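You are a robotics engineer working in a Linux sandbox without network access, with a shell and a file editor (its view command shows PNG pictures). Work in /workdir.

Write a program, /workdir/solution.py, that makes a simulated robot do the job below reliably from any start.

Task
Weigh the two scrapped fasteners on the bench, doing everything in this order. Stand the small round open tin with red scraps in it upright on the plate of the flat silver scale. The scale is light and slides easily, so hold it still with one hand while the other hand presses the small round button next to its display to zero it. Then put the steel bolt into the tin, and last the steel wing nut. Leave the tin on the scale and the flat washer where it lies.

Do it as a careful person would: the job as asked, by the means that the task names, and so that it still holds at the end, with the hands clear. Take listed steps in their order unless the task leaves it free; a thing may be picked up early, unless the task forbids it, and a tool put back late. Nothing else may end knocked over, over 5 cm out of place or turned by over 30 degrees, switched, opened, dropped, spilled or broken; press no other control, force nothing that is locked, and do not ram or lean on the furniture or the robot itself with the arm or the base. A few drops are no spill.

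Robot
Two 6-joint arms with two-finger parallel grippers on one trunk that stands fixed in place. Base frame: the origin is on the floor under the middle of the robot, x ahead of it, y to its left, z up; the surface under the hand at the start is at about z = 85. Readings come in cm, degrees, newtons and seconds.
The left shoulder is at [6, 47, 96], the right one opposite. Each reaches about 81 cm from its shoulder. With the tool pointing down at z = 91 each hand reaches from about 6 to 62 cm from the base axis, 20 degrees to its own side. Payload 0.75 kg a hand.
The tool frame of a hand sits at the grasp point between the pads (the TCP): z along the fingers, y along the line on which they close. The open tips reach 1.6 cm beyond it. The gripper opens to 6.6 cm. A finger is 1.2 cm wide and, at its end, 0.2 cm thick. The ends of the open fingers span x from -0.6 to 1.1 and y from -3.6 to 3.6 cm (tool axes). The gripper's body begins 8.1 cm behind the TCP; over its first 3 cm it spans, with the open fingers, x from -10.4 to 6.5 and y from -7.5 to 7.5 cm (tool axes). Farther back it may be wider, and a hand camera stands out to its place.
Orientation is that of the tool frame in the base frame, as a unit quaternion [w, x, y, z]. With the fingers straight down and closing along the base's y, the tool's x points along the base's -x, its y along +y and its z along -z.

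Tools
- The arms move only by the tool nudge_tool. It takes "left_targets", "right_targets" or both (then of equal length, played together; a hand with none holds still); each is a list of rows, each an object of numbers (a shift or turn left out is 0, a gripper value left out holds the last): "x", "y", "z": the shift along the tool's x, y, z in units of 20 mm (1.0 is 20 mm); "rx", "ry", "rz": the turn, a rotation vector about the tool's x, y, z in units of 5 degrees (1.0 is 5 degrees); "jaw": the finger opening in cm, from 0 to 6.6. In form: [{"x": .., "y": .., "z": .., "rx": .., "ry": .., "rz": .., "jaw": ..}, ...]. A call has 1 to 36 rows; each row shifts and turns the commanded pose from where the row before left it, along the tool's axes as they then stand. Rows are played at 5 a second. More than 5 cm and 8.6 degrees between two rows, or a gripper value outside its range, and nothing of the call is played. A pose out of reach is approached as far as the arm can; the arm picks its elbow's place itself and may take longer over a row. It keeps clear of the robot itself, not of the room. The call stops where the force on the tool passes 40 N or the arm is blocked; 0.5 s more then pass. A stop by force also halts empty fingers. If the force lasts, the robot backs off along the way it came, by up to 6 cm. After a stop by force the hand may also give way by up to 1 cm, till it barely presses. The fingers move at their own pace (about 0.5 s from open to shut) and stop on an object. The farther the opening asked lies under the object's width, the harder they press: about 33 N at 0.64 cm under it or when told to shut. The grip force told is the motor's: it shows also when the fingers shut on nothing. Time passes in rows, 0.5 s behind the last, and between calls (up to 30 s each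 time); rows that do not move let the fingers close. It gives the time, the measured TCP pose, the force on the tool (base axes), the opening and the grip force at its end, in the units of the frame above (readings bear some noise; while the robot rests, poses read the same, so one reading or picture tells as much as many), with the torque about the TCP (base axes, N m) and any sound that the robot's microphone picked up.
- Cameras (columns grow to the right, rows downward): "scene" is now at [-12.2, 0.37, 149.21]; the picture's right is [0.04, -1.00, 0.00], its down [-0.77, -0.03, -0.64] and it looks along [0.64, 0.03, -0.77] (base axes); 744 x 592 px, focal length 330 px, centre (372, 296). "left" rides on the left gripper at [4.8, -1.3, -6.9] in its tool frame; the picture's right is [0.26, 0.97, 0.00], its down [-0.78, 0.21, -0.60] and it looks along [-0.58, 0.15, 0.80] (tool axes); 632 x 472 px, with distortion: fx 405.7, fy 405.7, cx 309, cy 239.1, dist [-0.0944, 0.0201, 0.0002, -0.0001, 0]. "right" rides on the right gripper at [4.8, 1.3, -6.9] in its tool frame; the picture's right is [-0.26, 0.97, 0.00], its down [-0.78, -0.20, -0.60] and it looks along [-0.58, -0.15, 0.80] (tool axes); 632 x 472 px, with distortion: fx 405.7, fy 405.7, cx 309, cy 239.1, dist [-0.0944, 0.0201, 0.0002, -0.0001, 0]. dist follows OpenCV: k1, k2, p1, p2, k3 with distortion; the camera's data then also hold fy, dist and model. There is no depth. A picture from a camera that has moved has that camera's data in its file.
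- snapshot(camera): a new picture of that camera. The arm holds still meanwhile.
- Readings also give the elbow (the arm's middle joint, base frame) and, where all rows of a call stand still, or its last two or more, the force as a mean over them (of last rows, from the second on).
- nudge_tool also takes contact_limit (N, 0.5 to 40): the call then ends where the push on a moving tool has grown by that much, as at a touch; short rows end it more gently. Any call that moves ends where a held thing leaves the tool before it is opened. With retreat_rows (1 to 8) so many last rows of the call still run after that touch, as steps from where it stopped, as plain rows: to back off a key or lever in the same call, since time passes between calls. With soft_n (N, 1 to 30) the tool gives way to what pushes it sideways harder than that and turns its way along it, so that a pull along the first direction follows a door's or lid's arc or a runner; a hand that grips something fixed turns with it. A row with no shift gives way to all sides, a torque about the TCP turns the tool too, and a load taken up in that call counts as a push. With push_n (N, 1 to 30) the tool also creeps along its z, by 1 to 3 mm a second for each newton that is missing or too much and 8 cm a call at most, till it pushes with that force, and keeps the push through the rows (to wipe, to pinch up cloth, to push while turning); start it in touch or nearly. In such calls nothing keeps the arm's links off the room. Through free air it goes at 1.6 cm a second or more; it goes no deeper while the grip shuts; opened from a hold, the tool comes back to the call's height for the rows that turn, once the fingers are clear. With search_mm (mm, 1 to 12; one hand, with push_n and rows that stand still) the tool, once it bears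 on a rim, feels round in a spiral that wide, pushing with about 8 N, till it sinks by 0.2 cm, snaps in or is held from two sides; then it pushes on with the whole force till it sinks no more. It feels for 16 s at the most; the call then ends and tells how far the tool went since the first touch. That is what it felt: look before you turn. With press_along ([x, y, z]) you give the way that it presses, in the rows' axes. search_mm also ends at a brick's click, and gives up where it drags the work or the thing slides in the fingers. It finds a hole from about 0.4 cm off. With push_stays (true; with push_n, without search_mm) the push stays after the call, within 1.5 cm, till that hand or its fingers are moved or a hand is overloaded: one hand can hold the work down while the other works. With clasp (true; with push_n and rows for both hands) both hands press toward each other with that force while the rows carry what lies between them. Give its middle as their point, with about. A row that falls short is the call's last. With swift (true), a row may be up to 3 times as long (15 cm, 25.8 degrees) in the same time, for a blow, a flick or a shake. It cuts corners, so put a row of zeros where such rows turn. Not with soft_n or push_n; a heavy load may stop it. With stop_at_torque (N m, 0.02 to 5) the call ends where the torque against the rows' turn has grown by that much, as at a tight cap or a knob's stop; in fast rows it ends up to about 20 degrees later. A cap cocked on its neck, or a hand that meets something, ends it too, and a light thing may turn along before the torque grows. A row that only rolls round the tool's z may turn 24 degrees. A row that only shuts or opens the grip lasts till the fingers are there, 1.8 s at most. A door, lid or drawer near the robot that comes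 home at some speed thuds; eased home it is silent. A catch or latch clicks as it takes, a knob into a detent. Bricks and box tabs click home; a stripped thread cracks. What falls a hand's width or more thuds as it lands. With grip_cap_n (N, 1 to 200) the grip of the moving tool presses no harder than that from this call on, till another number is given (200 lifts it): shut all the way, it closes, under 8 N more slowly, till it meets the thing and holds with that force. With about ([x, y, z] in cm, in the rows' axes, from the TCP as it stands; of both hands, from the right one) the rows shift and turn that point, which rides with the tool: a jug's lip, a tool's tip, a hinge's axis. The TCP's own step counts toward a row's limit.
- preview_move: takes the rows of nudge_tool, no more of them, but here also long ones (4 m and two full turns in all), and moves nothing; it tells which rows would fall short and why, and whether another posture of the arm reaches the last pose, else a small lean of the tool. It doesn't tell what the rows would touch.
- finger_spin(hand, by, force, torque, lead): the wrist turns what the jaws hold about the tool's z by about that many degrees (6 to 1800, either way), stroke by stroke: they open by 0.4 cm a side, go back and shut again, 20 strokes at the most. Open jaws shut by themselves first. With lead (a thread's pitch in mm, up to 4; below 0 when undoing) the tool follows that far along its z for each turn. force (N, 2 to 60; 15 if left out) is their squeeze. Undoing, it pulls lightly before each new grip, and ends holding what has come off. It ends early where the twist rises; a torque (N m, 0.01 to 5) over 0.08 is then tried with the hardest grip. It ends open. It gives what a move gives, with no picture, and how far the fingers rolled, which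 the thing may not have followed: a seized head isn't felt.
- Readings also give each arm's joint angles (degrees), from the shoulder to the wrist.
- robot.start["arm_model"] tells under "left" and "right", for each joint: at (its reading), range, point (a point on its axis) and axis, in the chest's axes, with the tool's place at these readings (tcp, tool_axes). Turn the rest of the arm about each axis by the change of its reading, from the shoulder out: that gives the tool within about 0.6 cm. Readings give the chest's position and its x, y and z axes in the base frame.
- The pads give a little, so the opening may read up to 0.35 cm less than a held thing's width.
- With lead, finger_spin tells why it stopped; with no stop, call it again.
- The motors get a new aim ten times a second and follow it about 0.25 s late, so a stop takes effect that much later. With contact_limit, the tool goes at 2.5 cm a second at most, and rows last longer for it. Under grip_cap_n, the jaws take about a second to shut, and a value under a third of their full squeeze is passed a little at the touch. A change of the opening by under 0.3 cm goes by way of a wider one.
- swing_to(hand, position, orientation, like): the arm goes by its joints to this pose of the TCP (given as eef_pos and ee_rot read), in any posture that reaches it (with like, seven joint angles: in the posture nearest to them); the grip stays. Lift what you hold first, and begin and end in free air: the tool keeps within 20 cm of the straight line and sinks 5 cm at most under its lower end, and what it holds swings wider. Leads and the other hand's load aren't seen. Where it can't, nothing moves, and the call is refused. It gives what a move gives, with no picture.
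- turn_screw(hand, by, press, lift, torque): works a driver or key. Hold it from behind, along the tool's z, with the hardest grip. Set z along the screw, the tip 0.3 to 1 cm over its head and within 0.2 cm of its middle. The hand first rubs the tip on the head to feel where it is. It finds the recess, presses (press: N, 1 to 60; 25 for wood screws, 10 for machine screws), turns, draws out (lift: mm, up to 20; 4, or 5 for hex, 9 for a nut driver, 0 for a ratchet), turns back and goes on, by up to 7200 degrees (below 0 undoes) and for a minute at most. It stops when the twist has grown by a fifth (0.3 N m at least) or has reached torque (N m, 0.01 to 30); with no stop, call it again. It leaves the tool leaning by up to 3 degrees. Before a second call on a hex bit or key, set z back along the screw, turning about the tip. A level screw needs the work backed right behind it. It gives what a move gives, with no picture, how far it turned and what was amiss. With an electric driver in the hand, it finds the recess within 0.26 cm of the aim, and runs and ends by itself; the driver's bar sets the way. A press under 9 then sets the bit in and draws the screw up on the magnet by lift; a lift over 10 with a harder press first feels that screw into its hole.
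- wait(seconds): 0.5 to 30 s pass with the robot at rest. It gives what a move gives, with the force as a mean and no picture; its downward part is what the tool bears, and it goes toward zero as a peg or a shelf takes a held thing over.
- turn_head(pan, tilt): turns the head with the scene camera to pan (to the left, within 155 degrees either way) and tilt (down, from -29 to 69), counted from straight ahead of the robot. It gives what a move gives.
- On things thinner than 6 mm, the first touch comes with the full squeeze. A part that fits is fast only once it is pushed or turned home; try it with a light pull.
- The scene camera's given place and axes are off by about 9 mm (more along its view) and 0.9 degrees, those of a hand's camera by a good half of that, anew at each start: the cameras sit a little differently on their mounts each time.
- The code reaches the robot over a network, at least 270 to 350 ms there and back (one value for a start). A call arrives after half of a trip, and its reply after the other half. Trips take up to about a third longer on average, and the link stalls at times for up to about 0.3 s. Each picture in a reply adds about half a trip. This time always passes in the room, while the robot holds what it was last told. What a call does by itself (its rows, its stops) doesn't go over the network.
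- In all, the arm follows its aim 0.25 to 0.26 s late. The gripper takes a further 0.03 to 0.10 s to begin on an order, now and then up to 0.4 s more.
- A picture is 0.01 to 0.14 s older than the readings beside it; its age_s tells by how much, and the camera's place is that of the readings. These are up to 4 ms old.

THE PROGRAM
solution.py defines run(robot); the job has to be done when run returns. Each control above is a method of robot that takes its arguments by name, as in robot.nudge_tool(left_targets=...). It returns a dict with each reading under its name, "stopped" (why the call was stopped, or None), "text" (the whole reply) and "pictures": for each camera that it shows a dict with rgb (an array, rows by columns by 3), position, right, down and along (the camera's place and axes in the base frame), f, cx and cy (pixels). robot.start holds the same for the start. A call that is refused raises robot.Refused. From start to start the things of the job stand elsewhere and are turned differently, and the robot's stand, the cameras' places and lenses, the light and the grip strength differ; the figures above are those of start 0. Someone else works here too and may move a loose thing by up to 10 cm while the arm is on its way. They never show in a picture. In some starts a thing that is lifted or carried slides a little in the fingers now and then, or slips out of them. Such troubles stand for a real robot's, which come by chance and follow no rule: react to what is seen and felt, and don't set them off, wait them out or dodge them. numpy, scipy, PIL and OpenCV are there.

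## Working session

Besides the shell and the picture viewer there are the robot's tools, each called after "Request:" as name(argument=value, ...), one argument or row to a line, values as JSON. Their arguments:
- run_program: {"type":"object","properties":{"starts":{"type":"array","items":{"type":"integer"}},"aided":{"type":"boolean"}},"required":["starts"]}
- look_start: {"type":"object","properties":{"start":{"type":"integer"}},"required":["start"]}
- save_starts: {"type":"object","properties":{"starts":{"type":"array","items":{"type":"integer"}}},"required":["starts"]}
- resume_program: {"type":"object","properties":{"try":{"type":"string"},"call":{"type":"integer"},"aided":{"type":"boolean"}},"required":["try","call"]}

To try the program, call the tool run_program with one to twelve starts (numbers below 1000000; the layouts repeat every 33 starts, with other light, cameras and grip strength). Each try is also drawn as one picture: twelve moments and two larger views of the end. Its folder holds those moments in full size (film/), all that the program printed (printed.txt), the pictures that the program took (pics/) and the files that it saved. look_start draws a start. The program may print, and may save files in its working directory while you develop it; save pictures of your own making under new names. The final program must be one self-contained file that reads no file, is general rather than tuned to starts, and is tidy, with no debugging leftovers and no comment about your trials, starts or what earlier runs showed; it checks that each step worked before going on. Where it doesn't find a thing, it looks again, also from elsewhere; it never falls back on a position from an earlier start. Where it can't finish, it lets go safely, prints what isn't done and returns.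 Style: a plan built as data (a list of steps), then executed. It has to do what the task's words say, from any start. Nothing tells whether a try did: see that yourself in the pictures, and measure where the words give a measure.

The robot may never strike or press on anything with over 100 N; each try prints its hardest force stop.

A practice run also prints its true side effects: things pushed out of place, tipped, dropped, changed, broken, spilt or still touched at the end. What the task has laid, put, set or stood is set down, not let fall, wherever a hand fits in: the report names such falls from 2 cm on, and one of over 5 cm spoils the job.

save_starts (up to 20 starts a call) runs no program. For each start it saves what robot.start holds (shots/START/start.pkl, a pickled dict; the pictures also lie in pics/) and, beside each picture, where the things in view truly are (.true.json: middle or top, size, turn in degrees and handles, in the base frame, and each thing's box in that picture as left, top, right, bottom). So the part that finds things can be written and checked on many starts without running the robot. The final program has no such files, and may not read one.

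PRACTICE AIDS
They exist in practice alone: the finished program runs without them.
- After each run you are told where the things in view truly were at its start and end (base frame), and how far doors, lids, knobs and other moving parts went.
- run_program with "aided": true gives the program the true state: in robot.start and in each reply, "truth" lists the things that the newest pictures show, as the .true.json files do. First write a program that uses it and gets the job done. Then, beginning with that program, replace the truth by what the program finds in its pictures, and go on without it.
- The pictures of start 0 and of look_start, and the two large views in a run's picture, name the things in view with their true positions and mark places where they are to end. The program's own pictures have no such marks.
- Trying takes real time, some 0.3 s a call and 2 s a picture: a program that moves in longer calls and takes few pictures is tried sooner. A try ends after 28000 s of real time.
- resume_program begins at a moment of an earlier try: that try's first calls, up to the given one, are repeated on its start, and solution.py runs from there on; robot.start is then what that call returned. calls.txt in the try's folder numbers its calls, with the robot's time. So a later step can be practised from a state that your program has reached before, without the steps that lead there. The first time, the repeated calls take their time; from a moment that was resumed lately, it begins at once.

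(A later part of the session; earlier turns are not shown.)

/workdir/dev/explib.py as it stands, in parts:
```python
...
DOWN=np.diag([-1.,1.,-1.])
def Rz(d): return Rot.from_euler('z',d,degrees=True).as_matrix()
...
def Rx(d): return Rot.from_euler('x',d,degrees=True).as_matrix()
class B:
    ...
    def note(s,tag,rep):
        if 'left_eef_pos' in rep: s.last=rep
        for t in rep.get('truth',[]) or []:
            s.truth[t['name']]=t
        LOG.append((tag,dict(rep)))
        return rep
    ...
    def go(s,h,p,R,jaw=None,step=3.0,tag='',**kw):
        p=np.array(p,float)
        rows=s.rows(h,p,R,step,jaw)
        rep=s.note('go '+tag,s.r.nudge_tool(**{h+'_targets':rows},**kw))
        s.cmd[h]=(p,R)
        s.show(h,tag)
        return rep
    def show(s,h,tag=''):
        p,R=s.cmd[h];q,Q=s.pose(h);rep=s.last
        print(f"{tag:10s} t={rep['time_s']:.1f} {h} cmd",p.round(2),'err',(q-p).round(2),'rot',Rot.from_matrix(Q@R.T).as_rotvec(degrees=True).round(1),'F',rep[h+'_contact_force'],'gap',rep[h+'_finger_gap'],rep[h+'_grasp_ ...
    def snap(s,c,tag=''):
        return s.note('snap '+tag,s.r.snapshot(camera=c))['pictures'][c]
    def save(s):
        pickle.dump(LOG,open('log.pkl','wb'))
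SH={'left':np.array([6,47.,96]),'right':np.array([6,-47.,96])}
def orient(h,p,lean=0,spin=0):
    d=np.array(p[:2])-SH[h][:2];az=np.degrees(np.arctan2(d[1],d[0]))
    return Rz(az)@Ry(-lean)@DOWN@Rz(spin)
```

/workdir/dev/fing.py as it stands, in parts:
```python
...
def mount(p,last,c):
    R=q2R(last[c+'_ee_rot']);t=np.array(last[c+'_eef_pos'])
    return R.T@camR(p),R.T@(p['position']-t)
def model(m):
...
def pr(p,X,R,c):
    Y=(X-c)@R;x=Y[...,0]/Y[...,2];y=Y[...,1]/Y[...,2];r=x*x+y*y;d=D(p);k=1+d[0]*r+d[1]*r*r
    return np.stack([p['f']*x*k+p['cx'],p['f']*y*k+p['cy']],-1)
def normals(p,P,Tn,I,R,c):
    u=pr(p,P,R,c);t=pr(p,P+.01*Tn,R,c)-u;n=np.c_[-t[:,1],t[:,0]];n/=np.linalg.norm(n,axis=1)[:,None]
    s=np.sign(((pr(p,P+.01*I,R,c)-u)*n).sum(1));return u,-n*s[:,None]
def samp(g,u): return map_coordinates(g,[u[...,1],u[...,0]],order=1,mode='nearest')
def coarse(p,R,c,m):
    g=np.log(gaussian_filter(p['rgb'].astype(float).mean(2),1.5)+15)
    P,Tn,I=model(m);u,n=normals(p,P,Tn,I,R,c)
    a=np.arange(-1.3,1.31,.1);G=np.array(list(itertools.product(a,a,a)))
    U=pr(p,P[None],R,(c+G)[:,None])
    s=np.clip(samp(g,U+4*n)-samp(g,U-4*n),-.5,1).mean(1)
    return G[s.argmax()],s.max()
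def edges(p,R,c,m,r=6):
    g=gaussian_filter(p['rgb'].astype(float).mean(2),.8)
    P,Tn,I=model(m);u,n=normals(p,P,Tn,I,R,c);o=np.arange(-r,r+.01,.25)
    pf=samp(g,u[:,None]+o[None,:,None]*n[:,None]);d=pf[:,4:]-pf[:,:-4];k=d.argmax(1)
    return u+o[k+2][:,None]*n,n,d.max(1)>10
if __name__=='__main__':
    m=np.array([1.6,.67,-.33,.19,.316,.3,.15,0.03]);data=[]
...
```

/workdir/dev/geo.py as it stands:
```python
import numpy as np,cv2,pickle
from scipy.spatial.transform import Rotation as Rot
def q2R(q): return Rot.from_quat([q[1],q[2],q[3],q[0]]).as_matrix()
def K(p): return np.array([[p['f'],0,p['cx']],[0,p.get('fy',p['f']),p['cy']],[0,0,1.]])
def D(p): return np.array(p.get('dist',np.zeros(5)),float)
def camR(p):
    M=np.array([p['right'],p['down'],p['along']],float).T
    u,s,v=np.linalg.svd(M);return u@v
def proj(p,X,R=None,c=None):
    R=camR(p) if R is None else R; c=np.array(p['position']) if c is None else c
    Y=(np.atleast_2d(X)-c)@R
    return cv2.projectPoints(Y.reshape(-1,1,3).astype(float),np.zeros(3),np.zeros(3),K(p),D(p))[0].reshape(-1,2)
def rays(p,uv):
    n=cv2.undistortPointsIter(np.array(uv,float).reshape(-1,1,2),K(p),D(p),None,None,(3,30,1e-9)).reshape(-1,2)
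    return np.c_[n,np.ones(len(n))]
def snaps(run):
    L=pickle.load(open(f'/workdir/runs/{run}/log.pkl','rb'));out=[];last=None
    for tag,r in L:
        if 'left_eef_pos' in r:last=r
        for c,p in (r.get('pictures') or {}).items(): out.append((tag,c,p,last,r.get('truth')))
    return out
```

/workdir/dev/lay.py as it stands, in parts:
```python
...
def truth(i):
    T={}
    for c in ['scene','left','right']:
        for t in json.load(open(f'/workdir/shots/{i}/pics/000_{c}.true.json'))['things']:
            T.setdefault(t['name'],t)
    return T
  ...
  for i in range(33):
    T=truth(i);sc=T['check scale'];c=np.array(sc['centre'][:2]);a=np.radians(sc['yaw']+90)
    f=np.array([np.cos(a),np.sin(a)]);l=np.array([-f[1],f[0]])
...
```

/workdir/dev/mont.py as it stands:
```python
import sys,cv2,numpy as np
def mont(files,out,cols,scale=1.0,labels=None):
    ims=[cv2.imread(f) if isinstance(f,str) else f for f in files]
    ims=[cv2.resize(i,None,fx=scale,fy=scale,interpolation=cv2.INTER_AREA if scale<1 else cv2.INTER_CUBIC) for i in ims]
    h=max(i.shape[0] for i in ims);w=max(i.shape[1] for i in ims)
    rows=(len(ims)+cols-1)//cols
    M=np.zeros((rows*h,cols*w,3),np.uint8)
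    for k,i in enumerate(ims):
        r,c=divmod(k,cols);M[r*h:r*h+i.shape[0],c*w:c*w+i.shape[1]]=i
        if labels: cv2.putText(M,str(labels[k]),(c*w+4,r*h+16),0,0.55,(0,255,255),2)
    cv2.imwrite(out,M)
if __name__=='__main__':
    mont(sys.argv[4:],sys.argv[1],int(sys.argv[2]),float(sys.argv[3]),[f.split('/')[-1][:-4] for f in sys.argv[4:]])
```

View /workdir/dev/a.png

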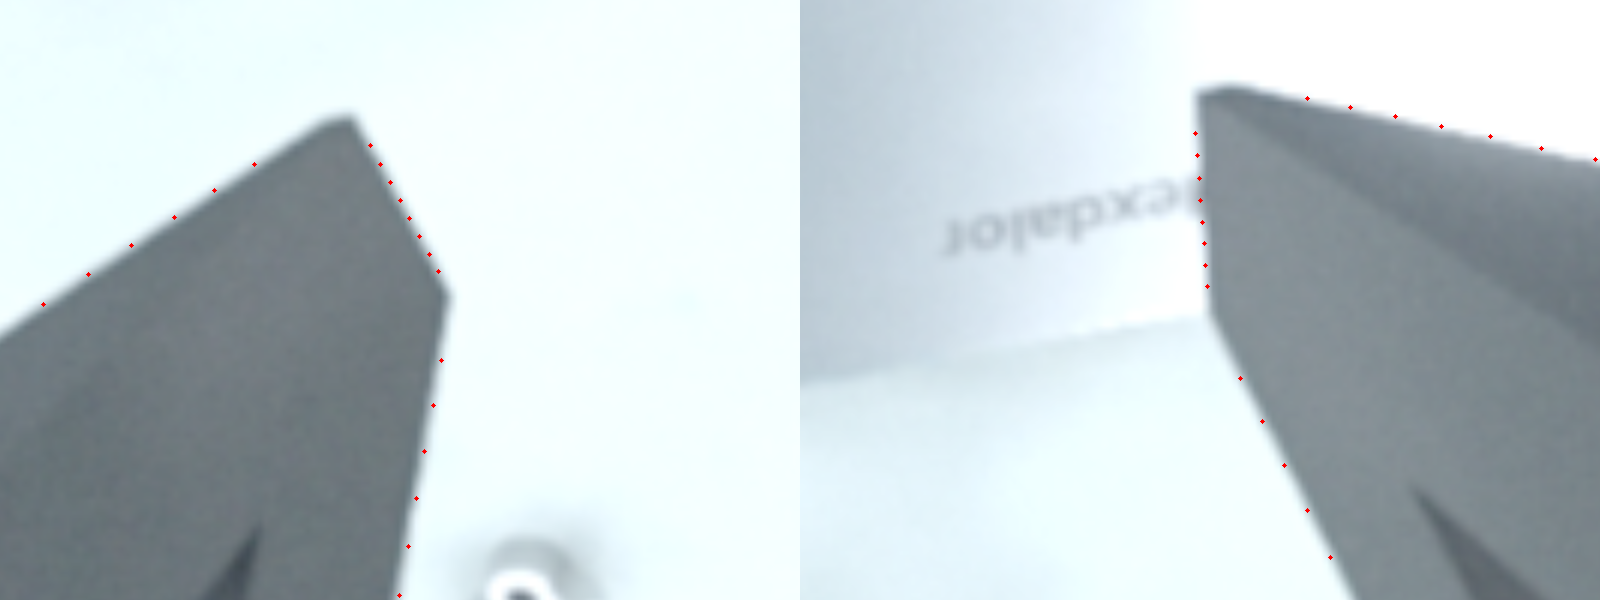

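```bash
cd /workdir; python3 - <<'E'
import sys;sys.path.insert(0,'/workdir/dev')
from geo import *
S=snaps('003_start3');S2=snaps('004_start8')
a=cv2.resize(S[12][2]['rgb'][50:300,180:480],None,fx=3,fy=3,interpolation=cv2.INTER_CUBIC)
b=cv2.resize(S2[14][2]['rgb'][10:260,210:510],None,fx=3,fy=3,interpolation=cv2.INTER_CUBIC)
cv2.imwrite('dev/a.png',cv2.cvtColor(np.hstack([a,b]),cv2.COLOR_RGB2BGR))
E
```

```text
(no output)
```

View /workdir/dev/a.png

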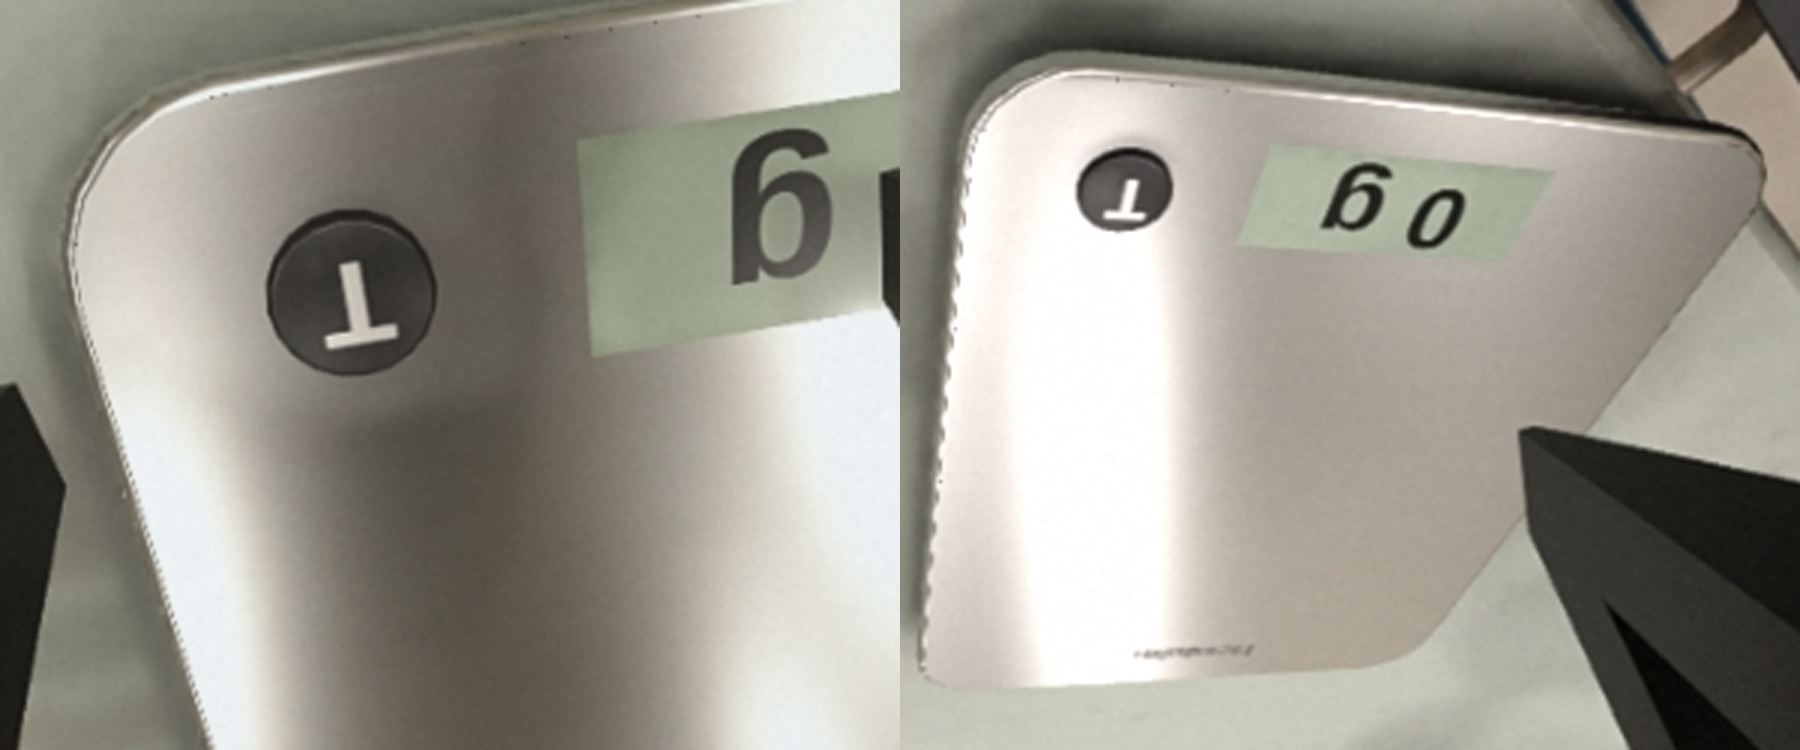

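```bash
cd /workdir; cat >> dev/geo.py <<'E'
def ortho(p,z,x0,x1,y0,y1,res,R=None,c=None,img=None):
    xs=np.arange(x1,x0,-res);ys=np.arange(y1,y0,-res)
    X,Y=np.meshgrid(xs,ys,indexing='ij')
    U=proj(p,np.c_[X.ravel(),Y.ravel(),np.full(X.size,z)],R,c).reshape(*X.shape,2).astype(np.float32)
    return cv2.remap(p['rgb'] if img is None else img,U[...,0],U[...,1],cv2.INTER_CUBIC)
def chroma(rgb,s=1.0):
    f=cv2.GaussianBlur(rgb.astype(np.float32),(0,0),s)+10
    return np.log(f[...,0]*.5+f[...,2]*.5)-np.log(f[...,1])
def show(a,lo,hi): return cv2.cvtColor(np.clip((a-lo)/(hi-lo)*255,0,255).astype(np.uint8),cv2.COLOR_GRAY2BGR)
E
python3 - <<'E'
import sys;sys.path.insert(0,'/workdir/dev')
from geo import *
from mont import mont
ims=[]
for i in (11,16,23):
    p=pickle.load(open(f'shots/{i}/start.pkl','rb'))['pictures']['scene']
    o=ortho(p,85.5,12,72,-40,66,.17);ims.append(o)
A=[cv2.cvtColor(o,cv2.COLOR_RGB2BGR) for o in ims]+[show(chroma(o,1.5)-np.median(chroma(o)),-.05,.12) for o in ims]
S=snaps('003_start3')
H=[S[i][2]['rgb'][:353,:624] for i in(4,7,15)]
A+=[show(chroma(o)-np.median(chroma(o)[:150]),-.05,.12) for o in H]
mont(A,'dev/a.png',3)
E
```

```text
(no output)
```

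View /workdir/dev/a.png

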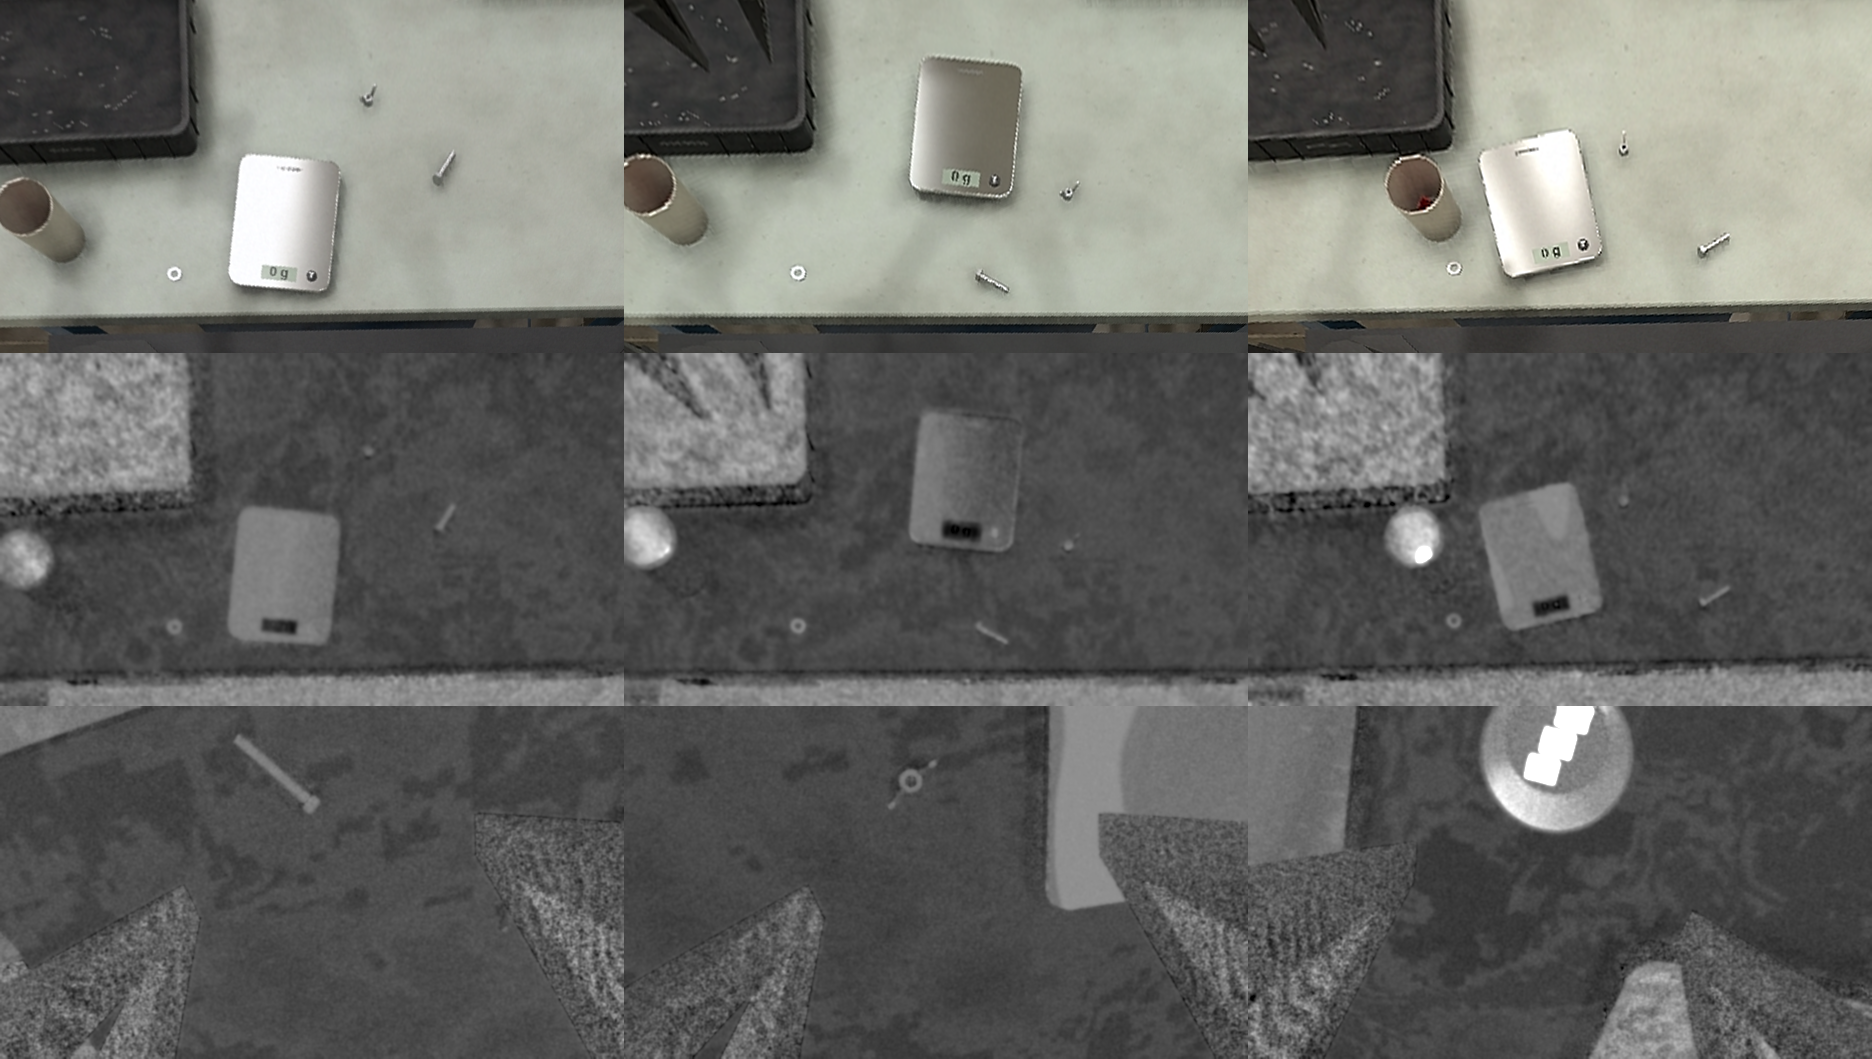

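```bash
cd /workdir; cat > dev/scl.py <<'E'
import sys;sys.path.insert(0,'/workdir/dev')
from fing import *
np.set_printoptions(linewidth=200,precision=2,suppress=True)
FM=np.array([1.6,.705,-.275,.357,.205,.424,.213,.098])
def calib(p,last,c):
    R,t=mount(p,last,c);d,sc=coarse(p,R,t,FM);x=np.r_[d,0,0,0]
    pose=lambda x:(Rot.from_rotvec(x[3:],degrees=True).as_matrix()@R,t+x[:3]);P=model(FM)[0]
    for r in(6,3):
        e,n,ok=edges(p,*pose(x),FM,r)
        x=least_squares(lambda y:np.r_[((pr(p,P,*pose(y))-e)*n).sum(1)*ok,y[:3]/.6,y[3:]/.3],x,loss='soft_l1').x
    return (R,t),pose(x),x
def rrect(cx,cy,a,b,r,n):
    P=[];N=[]
    for s in(-1,1):
        for u in np.linspace(-1,1,n)*.95:
            P.append([cx+s*a,cy+u*(b-r)]);N.append([s,0]);P.append([cx+u*(a-r),cy+s*b]);N.append([0,s])
    if r>0.5:
      for ang in np.radians([25,45,65]):
        for sx in(-1,1):
            for sy in(-1,1):
                nn=np.array([sx*np.cos(ang),sy*np.sin(ang)]);P.append(np.array([cx+sx*(a-r),cy+sy*(b-r)])+r*nn);N.append(nn)
    return np.array(P),np.array(N,float)
def smodel(m):
    r,dx,dy,da,db,br,dz=m
    P1,N1=rrect(0,0,11,8.5,r,16);P2,N2=rrect(dx,dy,da,db,.15,8);a=np.arange(20)*np.pi/10;N3=np.c_[np.cos(a),np.sin(a)];P3=N3*br+[-8.6,-5.5]
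    P=np.r_[np.c_[P1,np.full(len(P1),dz)],np.c_[P2,np.zeros(len(P2))],np.c_[P3,np.full(20,.2)]];N=np.r_[N1,N2,N3]
    return P,np.c_[N,np.zeros(len(N))],np.r_[np.zeros(len(P1)),np.ones(len(P2)),np.full(20,2)].astype(int)
def spose(x): return Rot.from_rotvec([x[3],x[4],0],degrees=True).as_matrix()@Rot.from_euler('z',x[5],degrees=True).as_matrix(),x[:3]
def sedges(d,x,m,r):
    P,N,kind=smodel(m);R,t=spose(x);p=d['p']
    u,n=normals(p,P@R.T+t,np.cross([0,0,1],N)@R.T,-N@R.T,d['R'],d['c']);o=np.arange(-r,r+.01,.5)
    U=u[:,None]+o[None,:,None]*n[:,None]
    pf=np.where((kind==2)[:,None],samp(d['L'],U)*.08,samp(d['C'],U)*np.where(kind==0,-1,1)[:,None]);g=pf[:,6:]-pf[:,:-6];k=g.argmax(1)
    e=u+o[k+3][:,None]*n
    ok=(g.max(1)>.012)&(samp(d['F'],e)<.5)&(e>3).all(1)&(e<[628,468]).all(1)
    return e,n,ok
if __name__=='__main__':
  data=[];m=np.array([2,-8.6,.8,1.25,3,.95,0])
  for run in sys.argv[1:]:
    S=snaps(run);cal={}
    for tag,c,p,last,tr in S:
        if c!='scene' and (tag=='start' or (tag in('snap jaw','snap bolt') and last[c+'_finger_gap']>6.5)): cal[c]=calib(p,last,c);print(run,tag,c,cal[c][2])
    T={t['name']:t for s in S for t in s[4] or []};sc=T['check scale'];bt=np.array(T['check scale tare button']['centre'])
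    for tag,c,p,last,tr in S:
        if not(tag.startswith('snap scale') or tag=='snap btn'):continue
        (R0,t0),(R1,t1),_=cal[c];Rt=camR(p)@R0.T;tt=p['position']-Rt@t0
        d=dict(p=p,R=Rt@R1,c=tt+Rt@t1,tt=tt,Rt=Rt,tag=c+' '+tag[5:],C=chroma(p['rgb'],1.2),L=np.log(gaussian_filter(p['rgb'].mean(2),1)+10),q=last[c+'_joint angles'])
        d['F']=cv2.dilate(cv2.morphologyEx((p['rgb'].mean(2)<45).astype(np.uint8),cv2.MORPH_OPEN,np.ones((3,3))),np.ones((9,9))).astype(float)
        d['F'][:110]=0
        d['true']=x=np.r_[sc['centre'][:2],86.8,0,0,sc['yaw']+90]
        P,N,kind=smodel(m);best=None
        for dx in np.arange(-3,3.1,.3):
          for dy in np.arange(-3,3.1,.3):
            for da in(-4,0,4):
                y=x+[dx,dy,0,0,0,da];R,t=spose(y);A=pr(p,(P-.5*N)@R.T+t,d['R'],d['c']);B=pr(p,(P+.5*N)@R.T+t,d['R'],d['c'])
                v=np.clip((samp(d['C'],A)-samp(d['C'],B))*np.where(kind==0,1,-1),-.03,.03)*(kind<2)*(samp(d['F'],A)+samp(d['F'],B)<.5)
                if best is None or v.sum()>best[0]:best=(v.sum(),y)
        x=best[1]
        for r in(20,14,8,5):
            e,n,ok=sedges(d,x,m,r)
            x=least_squares(lambda y:np.r_[((pr(p,P@spose(y)[0].T+y[:3],d['R'],d['c'])-e)*n).sum(1)*ok,(y[2]-86.8)/2,y[3:5]/5],x,loss='cauchy',f_scale=r/5).x
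        d['x']=x;data.append(d)
  for it in range(3):
    E=[sedges(d,d['x'],m,5) for d in data]
    def res(z):
        P=smodel(z[:7])[0]
        return np.concatenate([((pr(d['p'],P@spose(z[7+6*k:13+6*k])[0].T+z[7+6*k:10+6*k],d['R'],d['c'])-E[k][0])*E[k][1]).sum(1)*E[k][2] for k,d in enumerate(data)])
    from scipy.sparse import lil_matrix
    N=len(E[0][0]);sp=lil_matrix((N*len(data),7+6*len(data)));sp[:,:7]=1
    for k in range(len(data)):sp[N*k:N*k+N,7+6*k:13+6*k]=1
    r=least_squares(res,np.r_[m,np.concatenate([d['x'] for d in data])],jac_sparsity=sp,loss='cauchy',x_scale='jac',max_nfev=40);m=r.x[:7]
    for k,d in enumerate(data):d['x']=r.x[7+6*k:13+6*k]
    print(m,np.median(abs(r.fun[r.fun!=0])))
  for k,d in enumerate(data):
    Rs,ts=spose(d['x']);Rt_,tt_=spose(d['true']);Q=Rt_@Rs.T
    tip=d['tt']+d['Rt']@[0,0,0];true=Q@(tip-ts)+tt_;rv=Rot.from_matrix(Q).as_rotvec(degrees=True)
    print(f"{d['tag']:20s}",'dp',true-tip,'rot base',rv,'tool',d['Rt'].T@rv,'n',E[k][2].sum(),np.round(d['q']).astype(int)[[0,1,3,4,5,6]])
E
python3 dev/scl.py 003_start3 004_start8
```

```text
003_start3 start right [-0.47 -0.61  0.23  0.23 -0.02 -0.17]
003_start3 start left [ 0.17  0.03  0.09  0.03  0.06 -0.48]
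003_start3 snap bolt right [-0.45 -0.64  0.13  0.28 -0.08 -0.05]
003_start3 snap bolt right [-0.43 -0.63  0.04  0.26 -0.02 -0.09]
003_start3 snap bolt right [-0.47 -0.62  0.15  0.26 -0.03 -0.11]
004_start8 start right [ 0.71  0.55 -0.84 -0.24  0.42 -0.11]
004_start8 start left [-0.31 -0.24 -0.21  0.04  0.07 -0.13]
004_start8 snap jaw right [ 0.71  0.56 -0.84 -0.17  0.35 -0.13]
004_start8 snap jaw left [-0.32 -0.28 -0.2   0.05 -0.01 -0.16]
[ 2.08 -8.57  0.57  1.25  2.97  0.93 -0.01] 0.4010102476670409
[ 2.08 -8.59  0.38  1.24  2.96  0.92 -0.02] 0.33330029097935143
[ 2.08 -8.6   0.17  1.22  3.    0.91 -0.07] 0.3092249637759412
right btn            dp [-0.72  0.73  1.03] rot base [4.18 3.51 2.13] tool [-4.17  3.52 -2.12] n 112 [55 29 56  0 95 55]
right btn            dp [-0.83  1.01  1.07] rot base [2.73 3.03 0.97] tool [-2.72  3.05 -0.94] n 96 [55 29 68  0 82 55]
right btn            dp [-0.85  0.89  0.91] rot base [2.6  2.52 0.55] tool [-2.59  2.54 -0.52] n 75 [55 31 73  0 76 55]
right scale down     dp [-0.03 -0.07  0.48] rot base [ 0.78  3.56 -2.35] tool [-3.5   1.01  2.34] n 93 [62 26 63  0 92  0]
right scale left     dp [-0.19 -0.09  0.36] rot base [ 0.53  3.1  -2.3 ] tool [-2.99  1.    2.3 ] n 105 [65 26 63  0 91  3]
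right scale right    dp [-0.03 -0.13  0.43] rot base [ 0.85  3.5  -2.39] tool [-3.49  0.92  2.38] n 99 [62 26 63  0 91  0]
right scale right    dp [ 0.17 -0.17  0.42] rot base [ 1.28  3.91 -2.37] tool [-4.05  0.73  2.36] n 89 [58 26 63  0 91 -3]
right scale left     dp [-0.01 -0.11  0.43] rot base [ 0.83  3.52 -2.42] tool [-3.5   0.93  2.41] n 97 [62 26 63  0 91  0]
right scale in       dp [-0.12 -0.13  0.51] rot base [ 0.73  3.38 -2.68] tool [-3.39  0.96  2.59] n 112 [62 21 73  0 88  0]
right scale out      dp [-0.02 -0.13  0.45] rot base [ 0.88  3.69 -2.39] tool [-3.66  0.98  2.4 ] n 98 [62 25 64  0 91  0]
right scale low      dp [-0.06 -0.17  0.38] rot base [ 0.85  3.51 -2.74] tool [-3.46  0.91  2.78] n 93 [62 26 70  0 84  0]
right scale up       dp [-0.05 -0.11  0.47] rot base [ 0.73  3.57 -2.46] tool [-3.5   1.05  2.45] n 95 [62 26 64  0 91  0]
right scale lean     dp [-0.16 -0.32  0.53] rot base [ 0.87  3.57 -2.87] tool [-2.77  0.92  3.64] n 117 [62  5 96  0 65  0]
right scale lean     dp [-0.09 -0.48  0.48] rot base [ 1.12  3.82 -2.91] tool [-1.99  0.82  4.44] n 116 [ 62 -11 117   0  44   0]
right scale unlean   dp [-0.02 -0.1   0.48] rot base [ 0.75  3.63 -2.41] tool [-3.54  1.06  2.44] n 96 [62 25 65  0 90  0]
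right scale spin     dp [ 0.15 -0.24  0.19] rot base [ 1.6   2.55 -2.04] tool [-0.84 -2.9   2.04] n 85 [ 57  41  36   0 102 -75]
right scale spin     dp [-0.2   0.07  0.23] rot base [ 0.88  2.83 -1.95] tool [-0.48  2.94  1.94] n 98 [ 67  41  37   0 102  75]
right scale unspin   dp [-0.1  -0.04  0.43] rot base [ 0.51  3.36 -2.47] tool [-3.27  1.16  2.37] n 94 [62 28 63  0 91  0]
left scale down      dp [-0.5   0.28  0.42] rot base [-1.72  2.02  2.  ] tool [ 2.58 -0.45 -2.03] n 65 [60 18 74  0 87  0]
left scale left      dp [-0.41  0.4   0.33] rot base [-2.09  2.    1.78] tool [ 2.77 -0.79 -1.81] n 66 [56 18 74  0 87 -3]
left scale right     dp [-0.43  0.38  0.39] rot base [-1.92  2.2   1.82] tool [ 2.85 -0.55 -1.85] n 67 [60 18 74  0 87  0]
left scale right     dp [-0.36  0.34  0.48] rot base [-1.73  2.51  1.9 ] tool [ 3.02 -0.23 -1.92] n 94 [64 18 74  0 87  4]
left scale left      dp [-0.4   0.38  0.4 ] rot base [-1.9   2.24  1.92] tool [ 2.88 -0.51 -1.94] n 66 [60 18 74  0 87  0]
left scale in        dp [-0.41  0.28  0.39] rot base [-1.82  2.21  2.11] tool [ 2.88 -0.45 -2.05] n 59 [60 14 83  0 84  0]
left scale out       dp [-0.34  0.4   0.42] rot base [-1.94  2.43  1.83] tool [ 3.07 -0.45 -1.84] n 69 [60 18 75  0 87  0]
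left scale low       dp [-0.44  0.23  0.43] rot base [-1.71  2.12  2.18] tool [ 2.66 -0.4  -2.22] n 53 [60 19 80  0 80  0]
left scale up        dp [-0.38  0.3   0.45] rot base [-1.73  2.3   2.01] tool [ 2.88 -0.33 -1.98] n 66 [60 19 75  0 87  0]
left scale lean      dp [-0.34  0.29  0.45] rot base [-1.78  2.55  2.14] tool [ 2.51 -0.23 -2.81] n 61 [ 60  -1 103   0  64   0]
left scale lean      dp [-0.46  0.13  0.5 ] rot base [-1.25  2.41  2.54] tool [ 1.12  0.13 -3.54] n 79 [ 60 -17 123   0  45   0]
left scale unlean    dp [-0.37  0.35  0.42] rot base [-1.81  2.3   1.91] tool [ 2.88 -0.42 -1.94] n 67 [60 18 76  0 86  0]
left scale spin      dp [-0.34  0.2   0.59] rot base [-1.81  2.68  1.57] tool [ 1.3   2.95 -1.6 ] n 72 [65 30 55  0 94 75]
left scale spin      dp [-0.08  0.85  0.26] rot base [-3.19  1.86  1.11] tool [-0.61 -3.64 -1.12] n 76 [ 54  31  55   0  94 -75]
left scale unspin    dp [-0.33  0.38  0.41] rot base [-1.8   2.43  1.72] tool [ 3.05 -0.33 -1.64] n 64 [60 21 74  0 87  0]
```

```bash
cd /workdir; cat >> dev/geo.py <<'E'
def fk(am,q):
    R=np.eye(3);t=np.zeros(3);ax=[];pt=[]
    for i in (0,1,3,4,5,6):
        a=R@np.array(am['axis'][i]);a/=np.linalg.norm(a);p=R@np.array(am['point'][i])+t
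        ax.append(a);pt.append(p+[0,0,96])
        Q=Rot.from_rotvec(a*(q[i]-am['at'][i]),degrees=True).as_matrix();R=Q@R;t=Q@(t-p)+p
    return np.array(ax),np.array(pt),R@np.array(am['tcp'])+t+[0,0,96]
def jac(am,q):
    ax,pt,tcp=fk(am,q)
    return np.r_[np.cross(ax,tcp-pt).T*np.pi/180,ax.T]
E
cat >> dev/scl.py <<'E'
    d['err']=np.r_[true-tip,rv]
  pickle.dump([{k:d[k] for k in('tag','err','q','run','tt')} for d in data],open('dev/errs.pkl','wb'))
E
sed -i "s/d=dict(p=p,R=Rt@R1/d=dict(run=run,p=p,R=Rt@R1/; s/m=np.array(\[2,-8.6,.8,1.25,3,.95,0\])/m=np.array([2.08,-8.6,0,1.22,3,.91,-.1])/" dev/scl.py
python3 dev/scl.py 004_start8 | sed -n 5,7p; cat > dev/joff.py <<'E'
import sys;sys.path.insert(0,'/workdir/dev')
from geo import *
np.set_printoptions(linewidth=200,precision=2,suppress=True)
Dd=pickle.load(open('dev/errs.pkl','rb'))
for run in sorted({d['run'] for d in Dd}):
  am=pickle.load(open(f'runs/{run}/log.pkl','rb'))[0][1]['arm_model']
  for h in('right','left'):
    E=[d for d in Dd if d['run']==run and d['tag'].startswith(h)]
    W=np.tile([1/.1]*3+[1/.3]*3,len(E))
    for extra in(0,1):
        A=np.vstack([np.c_[jac(am[h],d['q']),np.r_[np.eye(3),np.zeros((3,3))]*extra] for d in E]);b=np.concatenate([d['err'] for d in E])
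        x=np.linalg.lstsq(np.r_[A*W[:,None],np.eye(9)*.2],np.r_[b*W,np.zeros(9)],rcond=None)[0];r=(b-A@x).reshape(-1,6)
        print(run,h,x,'rms',np.sqrt((r**2).mean(0)),'max',abs(r).max(0))
E
python3 dev/joff.py
```

```text
[ 2.09 -8.62  0.03  1.21  3.01  0.89 -0.12] 0.33391797478900653
[ 2.09 -8.62  0.03  1.21  3.01  0.89 -0.13] 0.4222508776476535
[ 2.09 -8.62  0.03  1.21  3.01  0.89 -0.13] 0.4391610095353933
004_start8 right [-1.26 -0.22 -0.03  3.16  0.65  1.09  0.    0.    0.  ] rms [0.09 0.11 0.07 0.18 0.24 0.16] max [0.28 0.29 0.19 0.34 0.53 0.49]
004_start8 right [-0.39  0.44  0.87  3.14 -0.88  1.95  0.51 -0.58  1.02] rms [0.06 0.09 0.05 0.17 0.2  0.15] max [0.2  0.21 0.12 0.38 0.53 0.48]
004_start8 left [-0.95 -1.19  0.98  2.78 -0.12  0.86  0.    0.    0.  ] rms [0.07 0.13 0.11 0.23 0.19 0.14] max [0.14 0.4  0.33 0.51 0.55 0.28]
004_start8 left [-1.66 -0.05 -0.86  2.81  0.54  0.15 -0.78  0.24 -0.1 ] rms [0.06 0.07 0.04 0.21 0.21 0.14] max [0.15 0.15 0.12 0.45 0.53 0.31]
```

```bash
cd /workdir; cat >> dev/explib.py <<'E'
def extra(rep):
    keep=[l for l in rep['text'].split('\n') if not l.startswith(('left_','right_','chest','head','time_s')) and 'joints allow' not in l]
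    if keep:print('      >>',keep)
def push(b,h,n,rows=5,**kw):
    p,R=b.cmd[h]
    rep=b.note('push',b.r.nudge_tool(**{h+'_targets':[{}]*rows},push_n=n,press_along=(R.T@[0,0,-1]).tolist(),**kw))
    b.show(h,'push');extra(rep);b.cmd[h]=(np.r_[p[:2],b.pose(h)[0][2]],R);return rep
def tr(b,*names):
    b.snap('scene')
    for n in names:
        t=b.truth[n];print('      truth',n,t.get('centre'),t.get('tilt'),t.get('yaw'),t.get('foot_top_z'),t.get('now'))
E
cat dev/explib.py > solution.py; cat >> solution.py <<'E'
def run(robot):
    b=B(robot)
    try:
        T=b.truth;A=np.array
        park={'left':[25,50,110],'right':[25,-50,110]}
        for h in park: b.go(h,park[h],DOWN,tag='park')
        b.note('head',robot.turn_head(pan=0,tilt=55));b.snap('scene')
        tin=A(T['scrap tin']['centre']);pan=A(T['check scale pan']['top']);h='left'
        def wall(c):
            d=c-SH[h];d[2]=0;d/=np.linalg.norm(d);return c-4.35*d,orient(h,c,0,90)
        p,R=wall(tin)
        b.go(h,[p[0],p[1],101],R,tag='tin');b.snap(h,'tin')
        b.go(h,[p[0],p[1],96],R,jaw=4,tag='tin');b.snap(h,'tin')
        b.go(h,[p[0],p[1],90.5],R,tag='tin');b.snap(h,'tin')
        extra(b.go(h,[p[0],p[1],90.5],R,jaw=0,tag='shut'));b.snap(h,'tin');tr(b,'scrap tin')
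        extra(b.go(h,[p[0],p[1],96],R,tag='lift',step=1));b.snap(h,'tin');tr(b,'scrap tin')
        p,R=wall(pan)
        extra(b.go(h,[p[0],p[1],95.5],R,tag='carry',step=2));b.snap(h,'tin');tr(b,'scrap tin')
        b.go(h,[p[0],p[1],93.5],R,tag='lower',step=1);tr(b,'scrap tin')
        push(b,h,2);tr(b,'scrap tin','check scale')
        extra(b.go(h,*b.cmd[h],jaw=3,tag='open'));tr(b,'scrap tin')
        b.go(h,[p[0],p[1],102],R,tag='up');b.snap(h,'tin');tr(b,'scrap tin')
        sc=A(T['check scale']['centre']);yaw=T['check scale']['yaw']+90;S=Rz(yaw)
        Rs={'left':S@Rx(-20)@DOWN,'right':S@Rx(20)@DOWN};pt={'left':sc+S@[-8.6,6,.9],'right':sc+S@[-8.6,-5.5,1.2]}
        tcp={k:pt[k]-Rs[k]@[.2,0,1.6] for k in pt}
        b.go(h,tcp[h]+[0,0,12],Rs[h],tag='over');b.snap(h,'scale')
        b.go(h,tcp[h]+[0,0,3],Rs[h],jaw=0,tag='over');b.snap(h,'scale')
        g='right'
        extra(b.go(g,tcp[g]+[0,-4,10],Rs[g],tag='over'));b.snap(g,'scale')
        b.go(h,tcp[h]+[0,0,.5],Rs[h],tag='near')
        push(b,h,5,push_stays=True)
        extra(b.go(g,tcp[g]+[0,0,3],Rs[g],jaw=0,tag='over'));b.snap(g,'scale');b.show(h,'holder')
        extra(b.go(g,tcp[g]+[0,0,.5],Rs[g],tag='near'));b.snap(g,'scale')
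        push(b,g,5);b.snap(g,'scale');b.show(h,'holder');tr(b,'check scale','check scale tare button')
        extra(b.go(g,tcp[g]+[0,0,4],Rs[g],tag='up'));b.snap(g,'scale');b.show(h,'holder')
        extra(b.go(h,tcp[h]+[0,0,12],Rs[h],tag='up'));b.snap(g,'scale')
        b.go(h,park[h],DOWN,jaw=6.6,tag='park')
        b.go(g,tcp[g]+[0,0,12],Rs[g],tag='up')
        h=g
        for name in('bolt','wing nut'):
            c=A(T[name]['centre']);a=(T[name]['yaw']-45+90)%180-90+45;R=Rz(a)@DOWN
            b.go(h,[c[0],c[1],100],R,jaw=6.6,tag=name)
            b.go(h,[c[0],c[1],91],R,tag=name);b.snap(h,name)
            b.go(h,[c[0],c[1],87.3],R,jaw=4,tag=name);b.snap(h,name)
            push(b,h,2);b.snap(h,name)
            extra(b.go(h,*b.cmd[h],jaw=0,tag='shut'));b.snap(h,name)
            extra(b.go(h,[c[0],c[1],99],R,tag='lift',step=1.5));b.snap(h,name);tr(b,name)
            t=A(T['scrap tin']['centre']);R=orient(h,t,8)
            extra(b.go(h,[t[0],t[1],98],R,tag='carry',step=2));b.snap(h,name)
            extra(b.go(h,[t[0],t[1],92],R,tag='in',step=1));b.snap(h,name);tr(b,name,'scrap tin')
            push(b,h,1.5);b.snap(h,name);tr(b,name,'scrap tin')
            extra(b.go(h,*b.cmd[h],jaw=2,tag='open'));b.snap(h,name)
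            b.go(h,[t[0],t[1],99],R,tag='out',step=1.5);b.snap(h,name);tr(b,name,'scrap tin')
            b.go(h,[t[0]-10,t[1]-8,102],R,jaw=6.6,tag='view');b.snap(h,name)
    finally:
        b.save()
E
```

```text
(no output)
```

Request:
run_program(
  starts=[8],
  aided=true,
)

```text
start 8: the program ran to its end; ended at 126 s after 103 calls; force stops 0; side effects: none; picture: runs/005_start8/film.png
truly, at the start (base frame, cm): scrap tin middle [28.8, 31.1, 88.5], turned 160.0 degrees; check scale pan top [33.7, 2.7, 86.8], turned -58.0 degrees; check scale middle [32.2, 1.8, 85.9], turned -58.0 degrees; check scale tare button middle [27.8, -7.4, 86.9], slid to -0.0 (shut 0.0, open 0.2); bolt middle [29.9, -30.9, 85.9], turned 30.0 degrees; wing nut middle [49.8, -21.5, 86.0], turned 50.0 degrees; washer middle [21.3, 20.0, 85.1], turned -90.0 degrees; used post cap middle [28.8, 31.1, 86.0], turned 160.0 degrees; used post cap middle [30.0, 32.8, 86.0], turned 160.0 degrees; right bench drawer middle [37.9, 5.0, 71.9], slid to 0.0 (shut 0.0, open 38.0)
truly, at the end (base frame, cm): scrap tin middle [33.9, 2.8, 90.3], turned 140.0 degrees; check scale middle [32.2, 1.8, 85.9], turned -59.0 degrees; check scale tare button middle [27.7, -7.4, 86.9], slid to -0.0 (shut 0.0, open 0.2); bolt middle [35.4, 2.2, 88.5], turned 63.0 degrees; wing nut middle [34.0, 2.7, 89.2], turned 59.0 degrees; used post cap middle [35.7, 4.0, 87.8], turned 141.0 degrees; washer middle [21.3, 20.0, 85.1], turned -90.0 degrees; right bench drawer middle [37.9, 5.0, 71.9], slid to 0.0 (shut 0.0, open 38.0); dark tray middle [61.5, 48.0, 87.5], turned -89.0 degrees
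truly, parts that move: check scale tare button slides from 0 (shut) to 2 (open) mm: -0 at the start, -0 to -0 on the way, -0 at the end; right bench drawer slides from 0 (shut) to 380 (open) mm: 0 at the start, 0 to 0 on the way, 0 at the end; lane dial turns from -135 (shut) to 135 (open) degrees: -135 at the start, -135 to -135 on the way, -135 at the end; direction dial turns from -40 (shut) to 40 (open) degrees: 40 at the start, 40 to 40 on the way, 40 at the end; START key slides from 0 (shut) to 5 (open) mm: -0 at the start, -0 to -0 on the way, -0 at the end; clamp dial turns from -40 (shut) to 40 (open) degrees: -40 at the start, -40 to -40 on the way, -40 at the end; STOP key slides from 0 (shut) to 5 (open) mm: -0 at the start, -0 to -0 on the way, -0 at the end; main switch of the conveyor turns from -40 (shut) to 40 (open) degrees: -40 at the start, -40 to -40 on the way, -40 at the end
F [0.4, -0.1, 4.4] gap 1.95 0.0 None []
out        t=92.2 right cmd [33.6  3.3 99. ] err [ 0.08 -0.05 -0.42] rot [ 0.  -0.1 -0.3] F [-14.6, -28.9, -10.2] gap 1.95 0.0 None []
      truth bolt [35.2, 2.6, 88.5] 170 60.0 [87.2, 89.9] None
      truth scrap tin [33.7, 3.2, 90.3] 0 137.0 [86.8, 93.8] None
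view       t=94.9 right cmd [ 23.6  -4.7 102. ] err [ 0.33  0.2  -1.64] rot [-1.6  0.5 -0.2] F [8.4, 18.6, 4.3] gap 6.59 0.1 None []
wing nut   t=98.3 right cmd [ 49.8 -21.5 100. ] err [-0.37  0.12 -0.51] rot [ 0.5  0.2 -0.3] F [-20.3, -12.5, -7.8] gap 6.59 0.0 None []
wing nut   t=99.8 right cmd [ 49.8 -21.5  91. ] err [0.03 0.25 0.  ] rot [ 0.7 -0.1 -0.3] F [3.7, 3.0, 6.5] gap 6.59 0.1 None []
wing nut   t=101.4 right cmd [ 49.8 -21.5  87.3] err [0.1  0.3  0.04] rot [ 0.8 -0.3 -0.3] F [3.5, 1.8, 6.1] gap 3.99 0.1 None []
push       t=103.7 right cmd [ 49.8 -21.5  87.3] err [ 0.17  0.32 -0.58] rot [ 0.8 -0.3 -0.3] F [3.5, 2.5, 5.7] gap 3.99 0.1 None []
shut       t=105.5 right cmd [ 49.8  -21.5   86.72] err [ 0.18  0.25 -0.13] rot [ 0.8 -0.3 -0.1] F [7.7, 4.7, 10.0] gap 1.18 22.6 None []
lift       t=108.6 right cmd [ 49.8 -21.5  99. ] err [-0.11  0.02 -2.75] rot [-0.7  2.2  0.1] F [-1.3, 0.2, -9.5] gap 1.18 22.6 None []
      truth wing nut [49.5, -21.7, 95.7] 3 46.0 [94.6, 96.7] None
carry      t=113.3 right cmd [33.7  3.2 98. ] err [ 0.11 -0.17 -0.39] rot [-0.   0.1 -0.2] F [-15.1, -27.3, -8.5] gap 1.18 22.9 None []
in         t=115.7 right cmd [33.7  3.2 92. ] err [ 0.15 -0.03 -0.13] rot [ 0.2  0.  -0.1] F [4.3, 6.8, 5.8] gap 1.18 23.0 None []
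      truth wing nut [33.7, 2.9, 90.8] 7 57.0 [89.6, 92.0] None
      truth scrap tin [33.7, 3.2, 90.3] 0 137.0 [86.8, 93.8] None
push       t=118.4 right cmd [33.7  3.2 92. ] err [ 0.17  0.01 -0.71] rot [ 0.4 -0.1 -0.1] F [3.9, 6.1, 6.0] gap 1.18 23.1 None []
      truth wing nut [33.8, 2.9, 90.3] 7 57.0 [89.1, 91.5] None
      truth scrap tin [33.7, 3.2, 90.3] 0 137.0 [86.8, 93.8] None
open       t=120.4 right cmd [33.7   3.2  91.29] err [ 0.14 -0.01 -0.19] rot [ 0.1 -0.1 -0. ] F [-7.8, -13.7, -0.3] gap 1.97 0.0 None []
out        t=122.9 right cmd [33.7  3.2 99. ] err [ 0.13 -0.11 -0.43] rot [ 0.1 -0.1 -0.1] F [-15.0, -27.3, -8.7] gap 1.97 0.0 None []
      truth wing nut [34.0, 2.7, 89.2] 18 59.0 [87.7, 90.7] None
      truth scrap tin [33.9, 2.8, 90.3] 0 140.0 [86.8, 93.8] None
view       t=125.6 right cmd [ 23.7  -4.8 102. ] err [ 0.34  0.23 -1.74] rot [-1.5  0.4 -0.1] F [7.8, 19.0, 4.5] gap 6.59 0.0 None []
```

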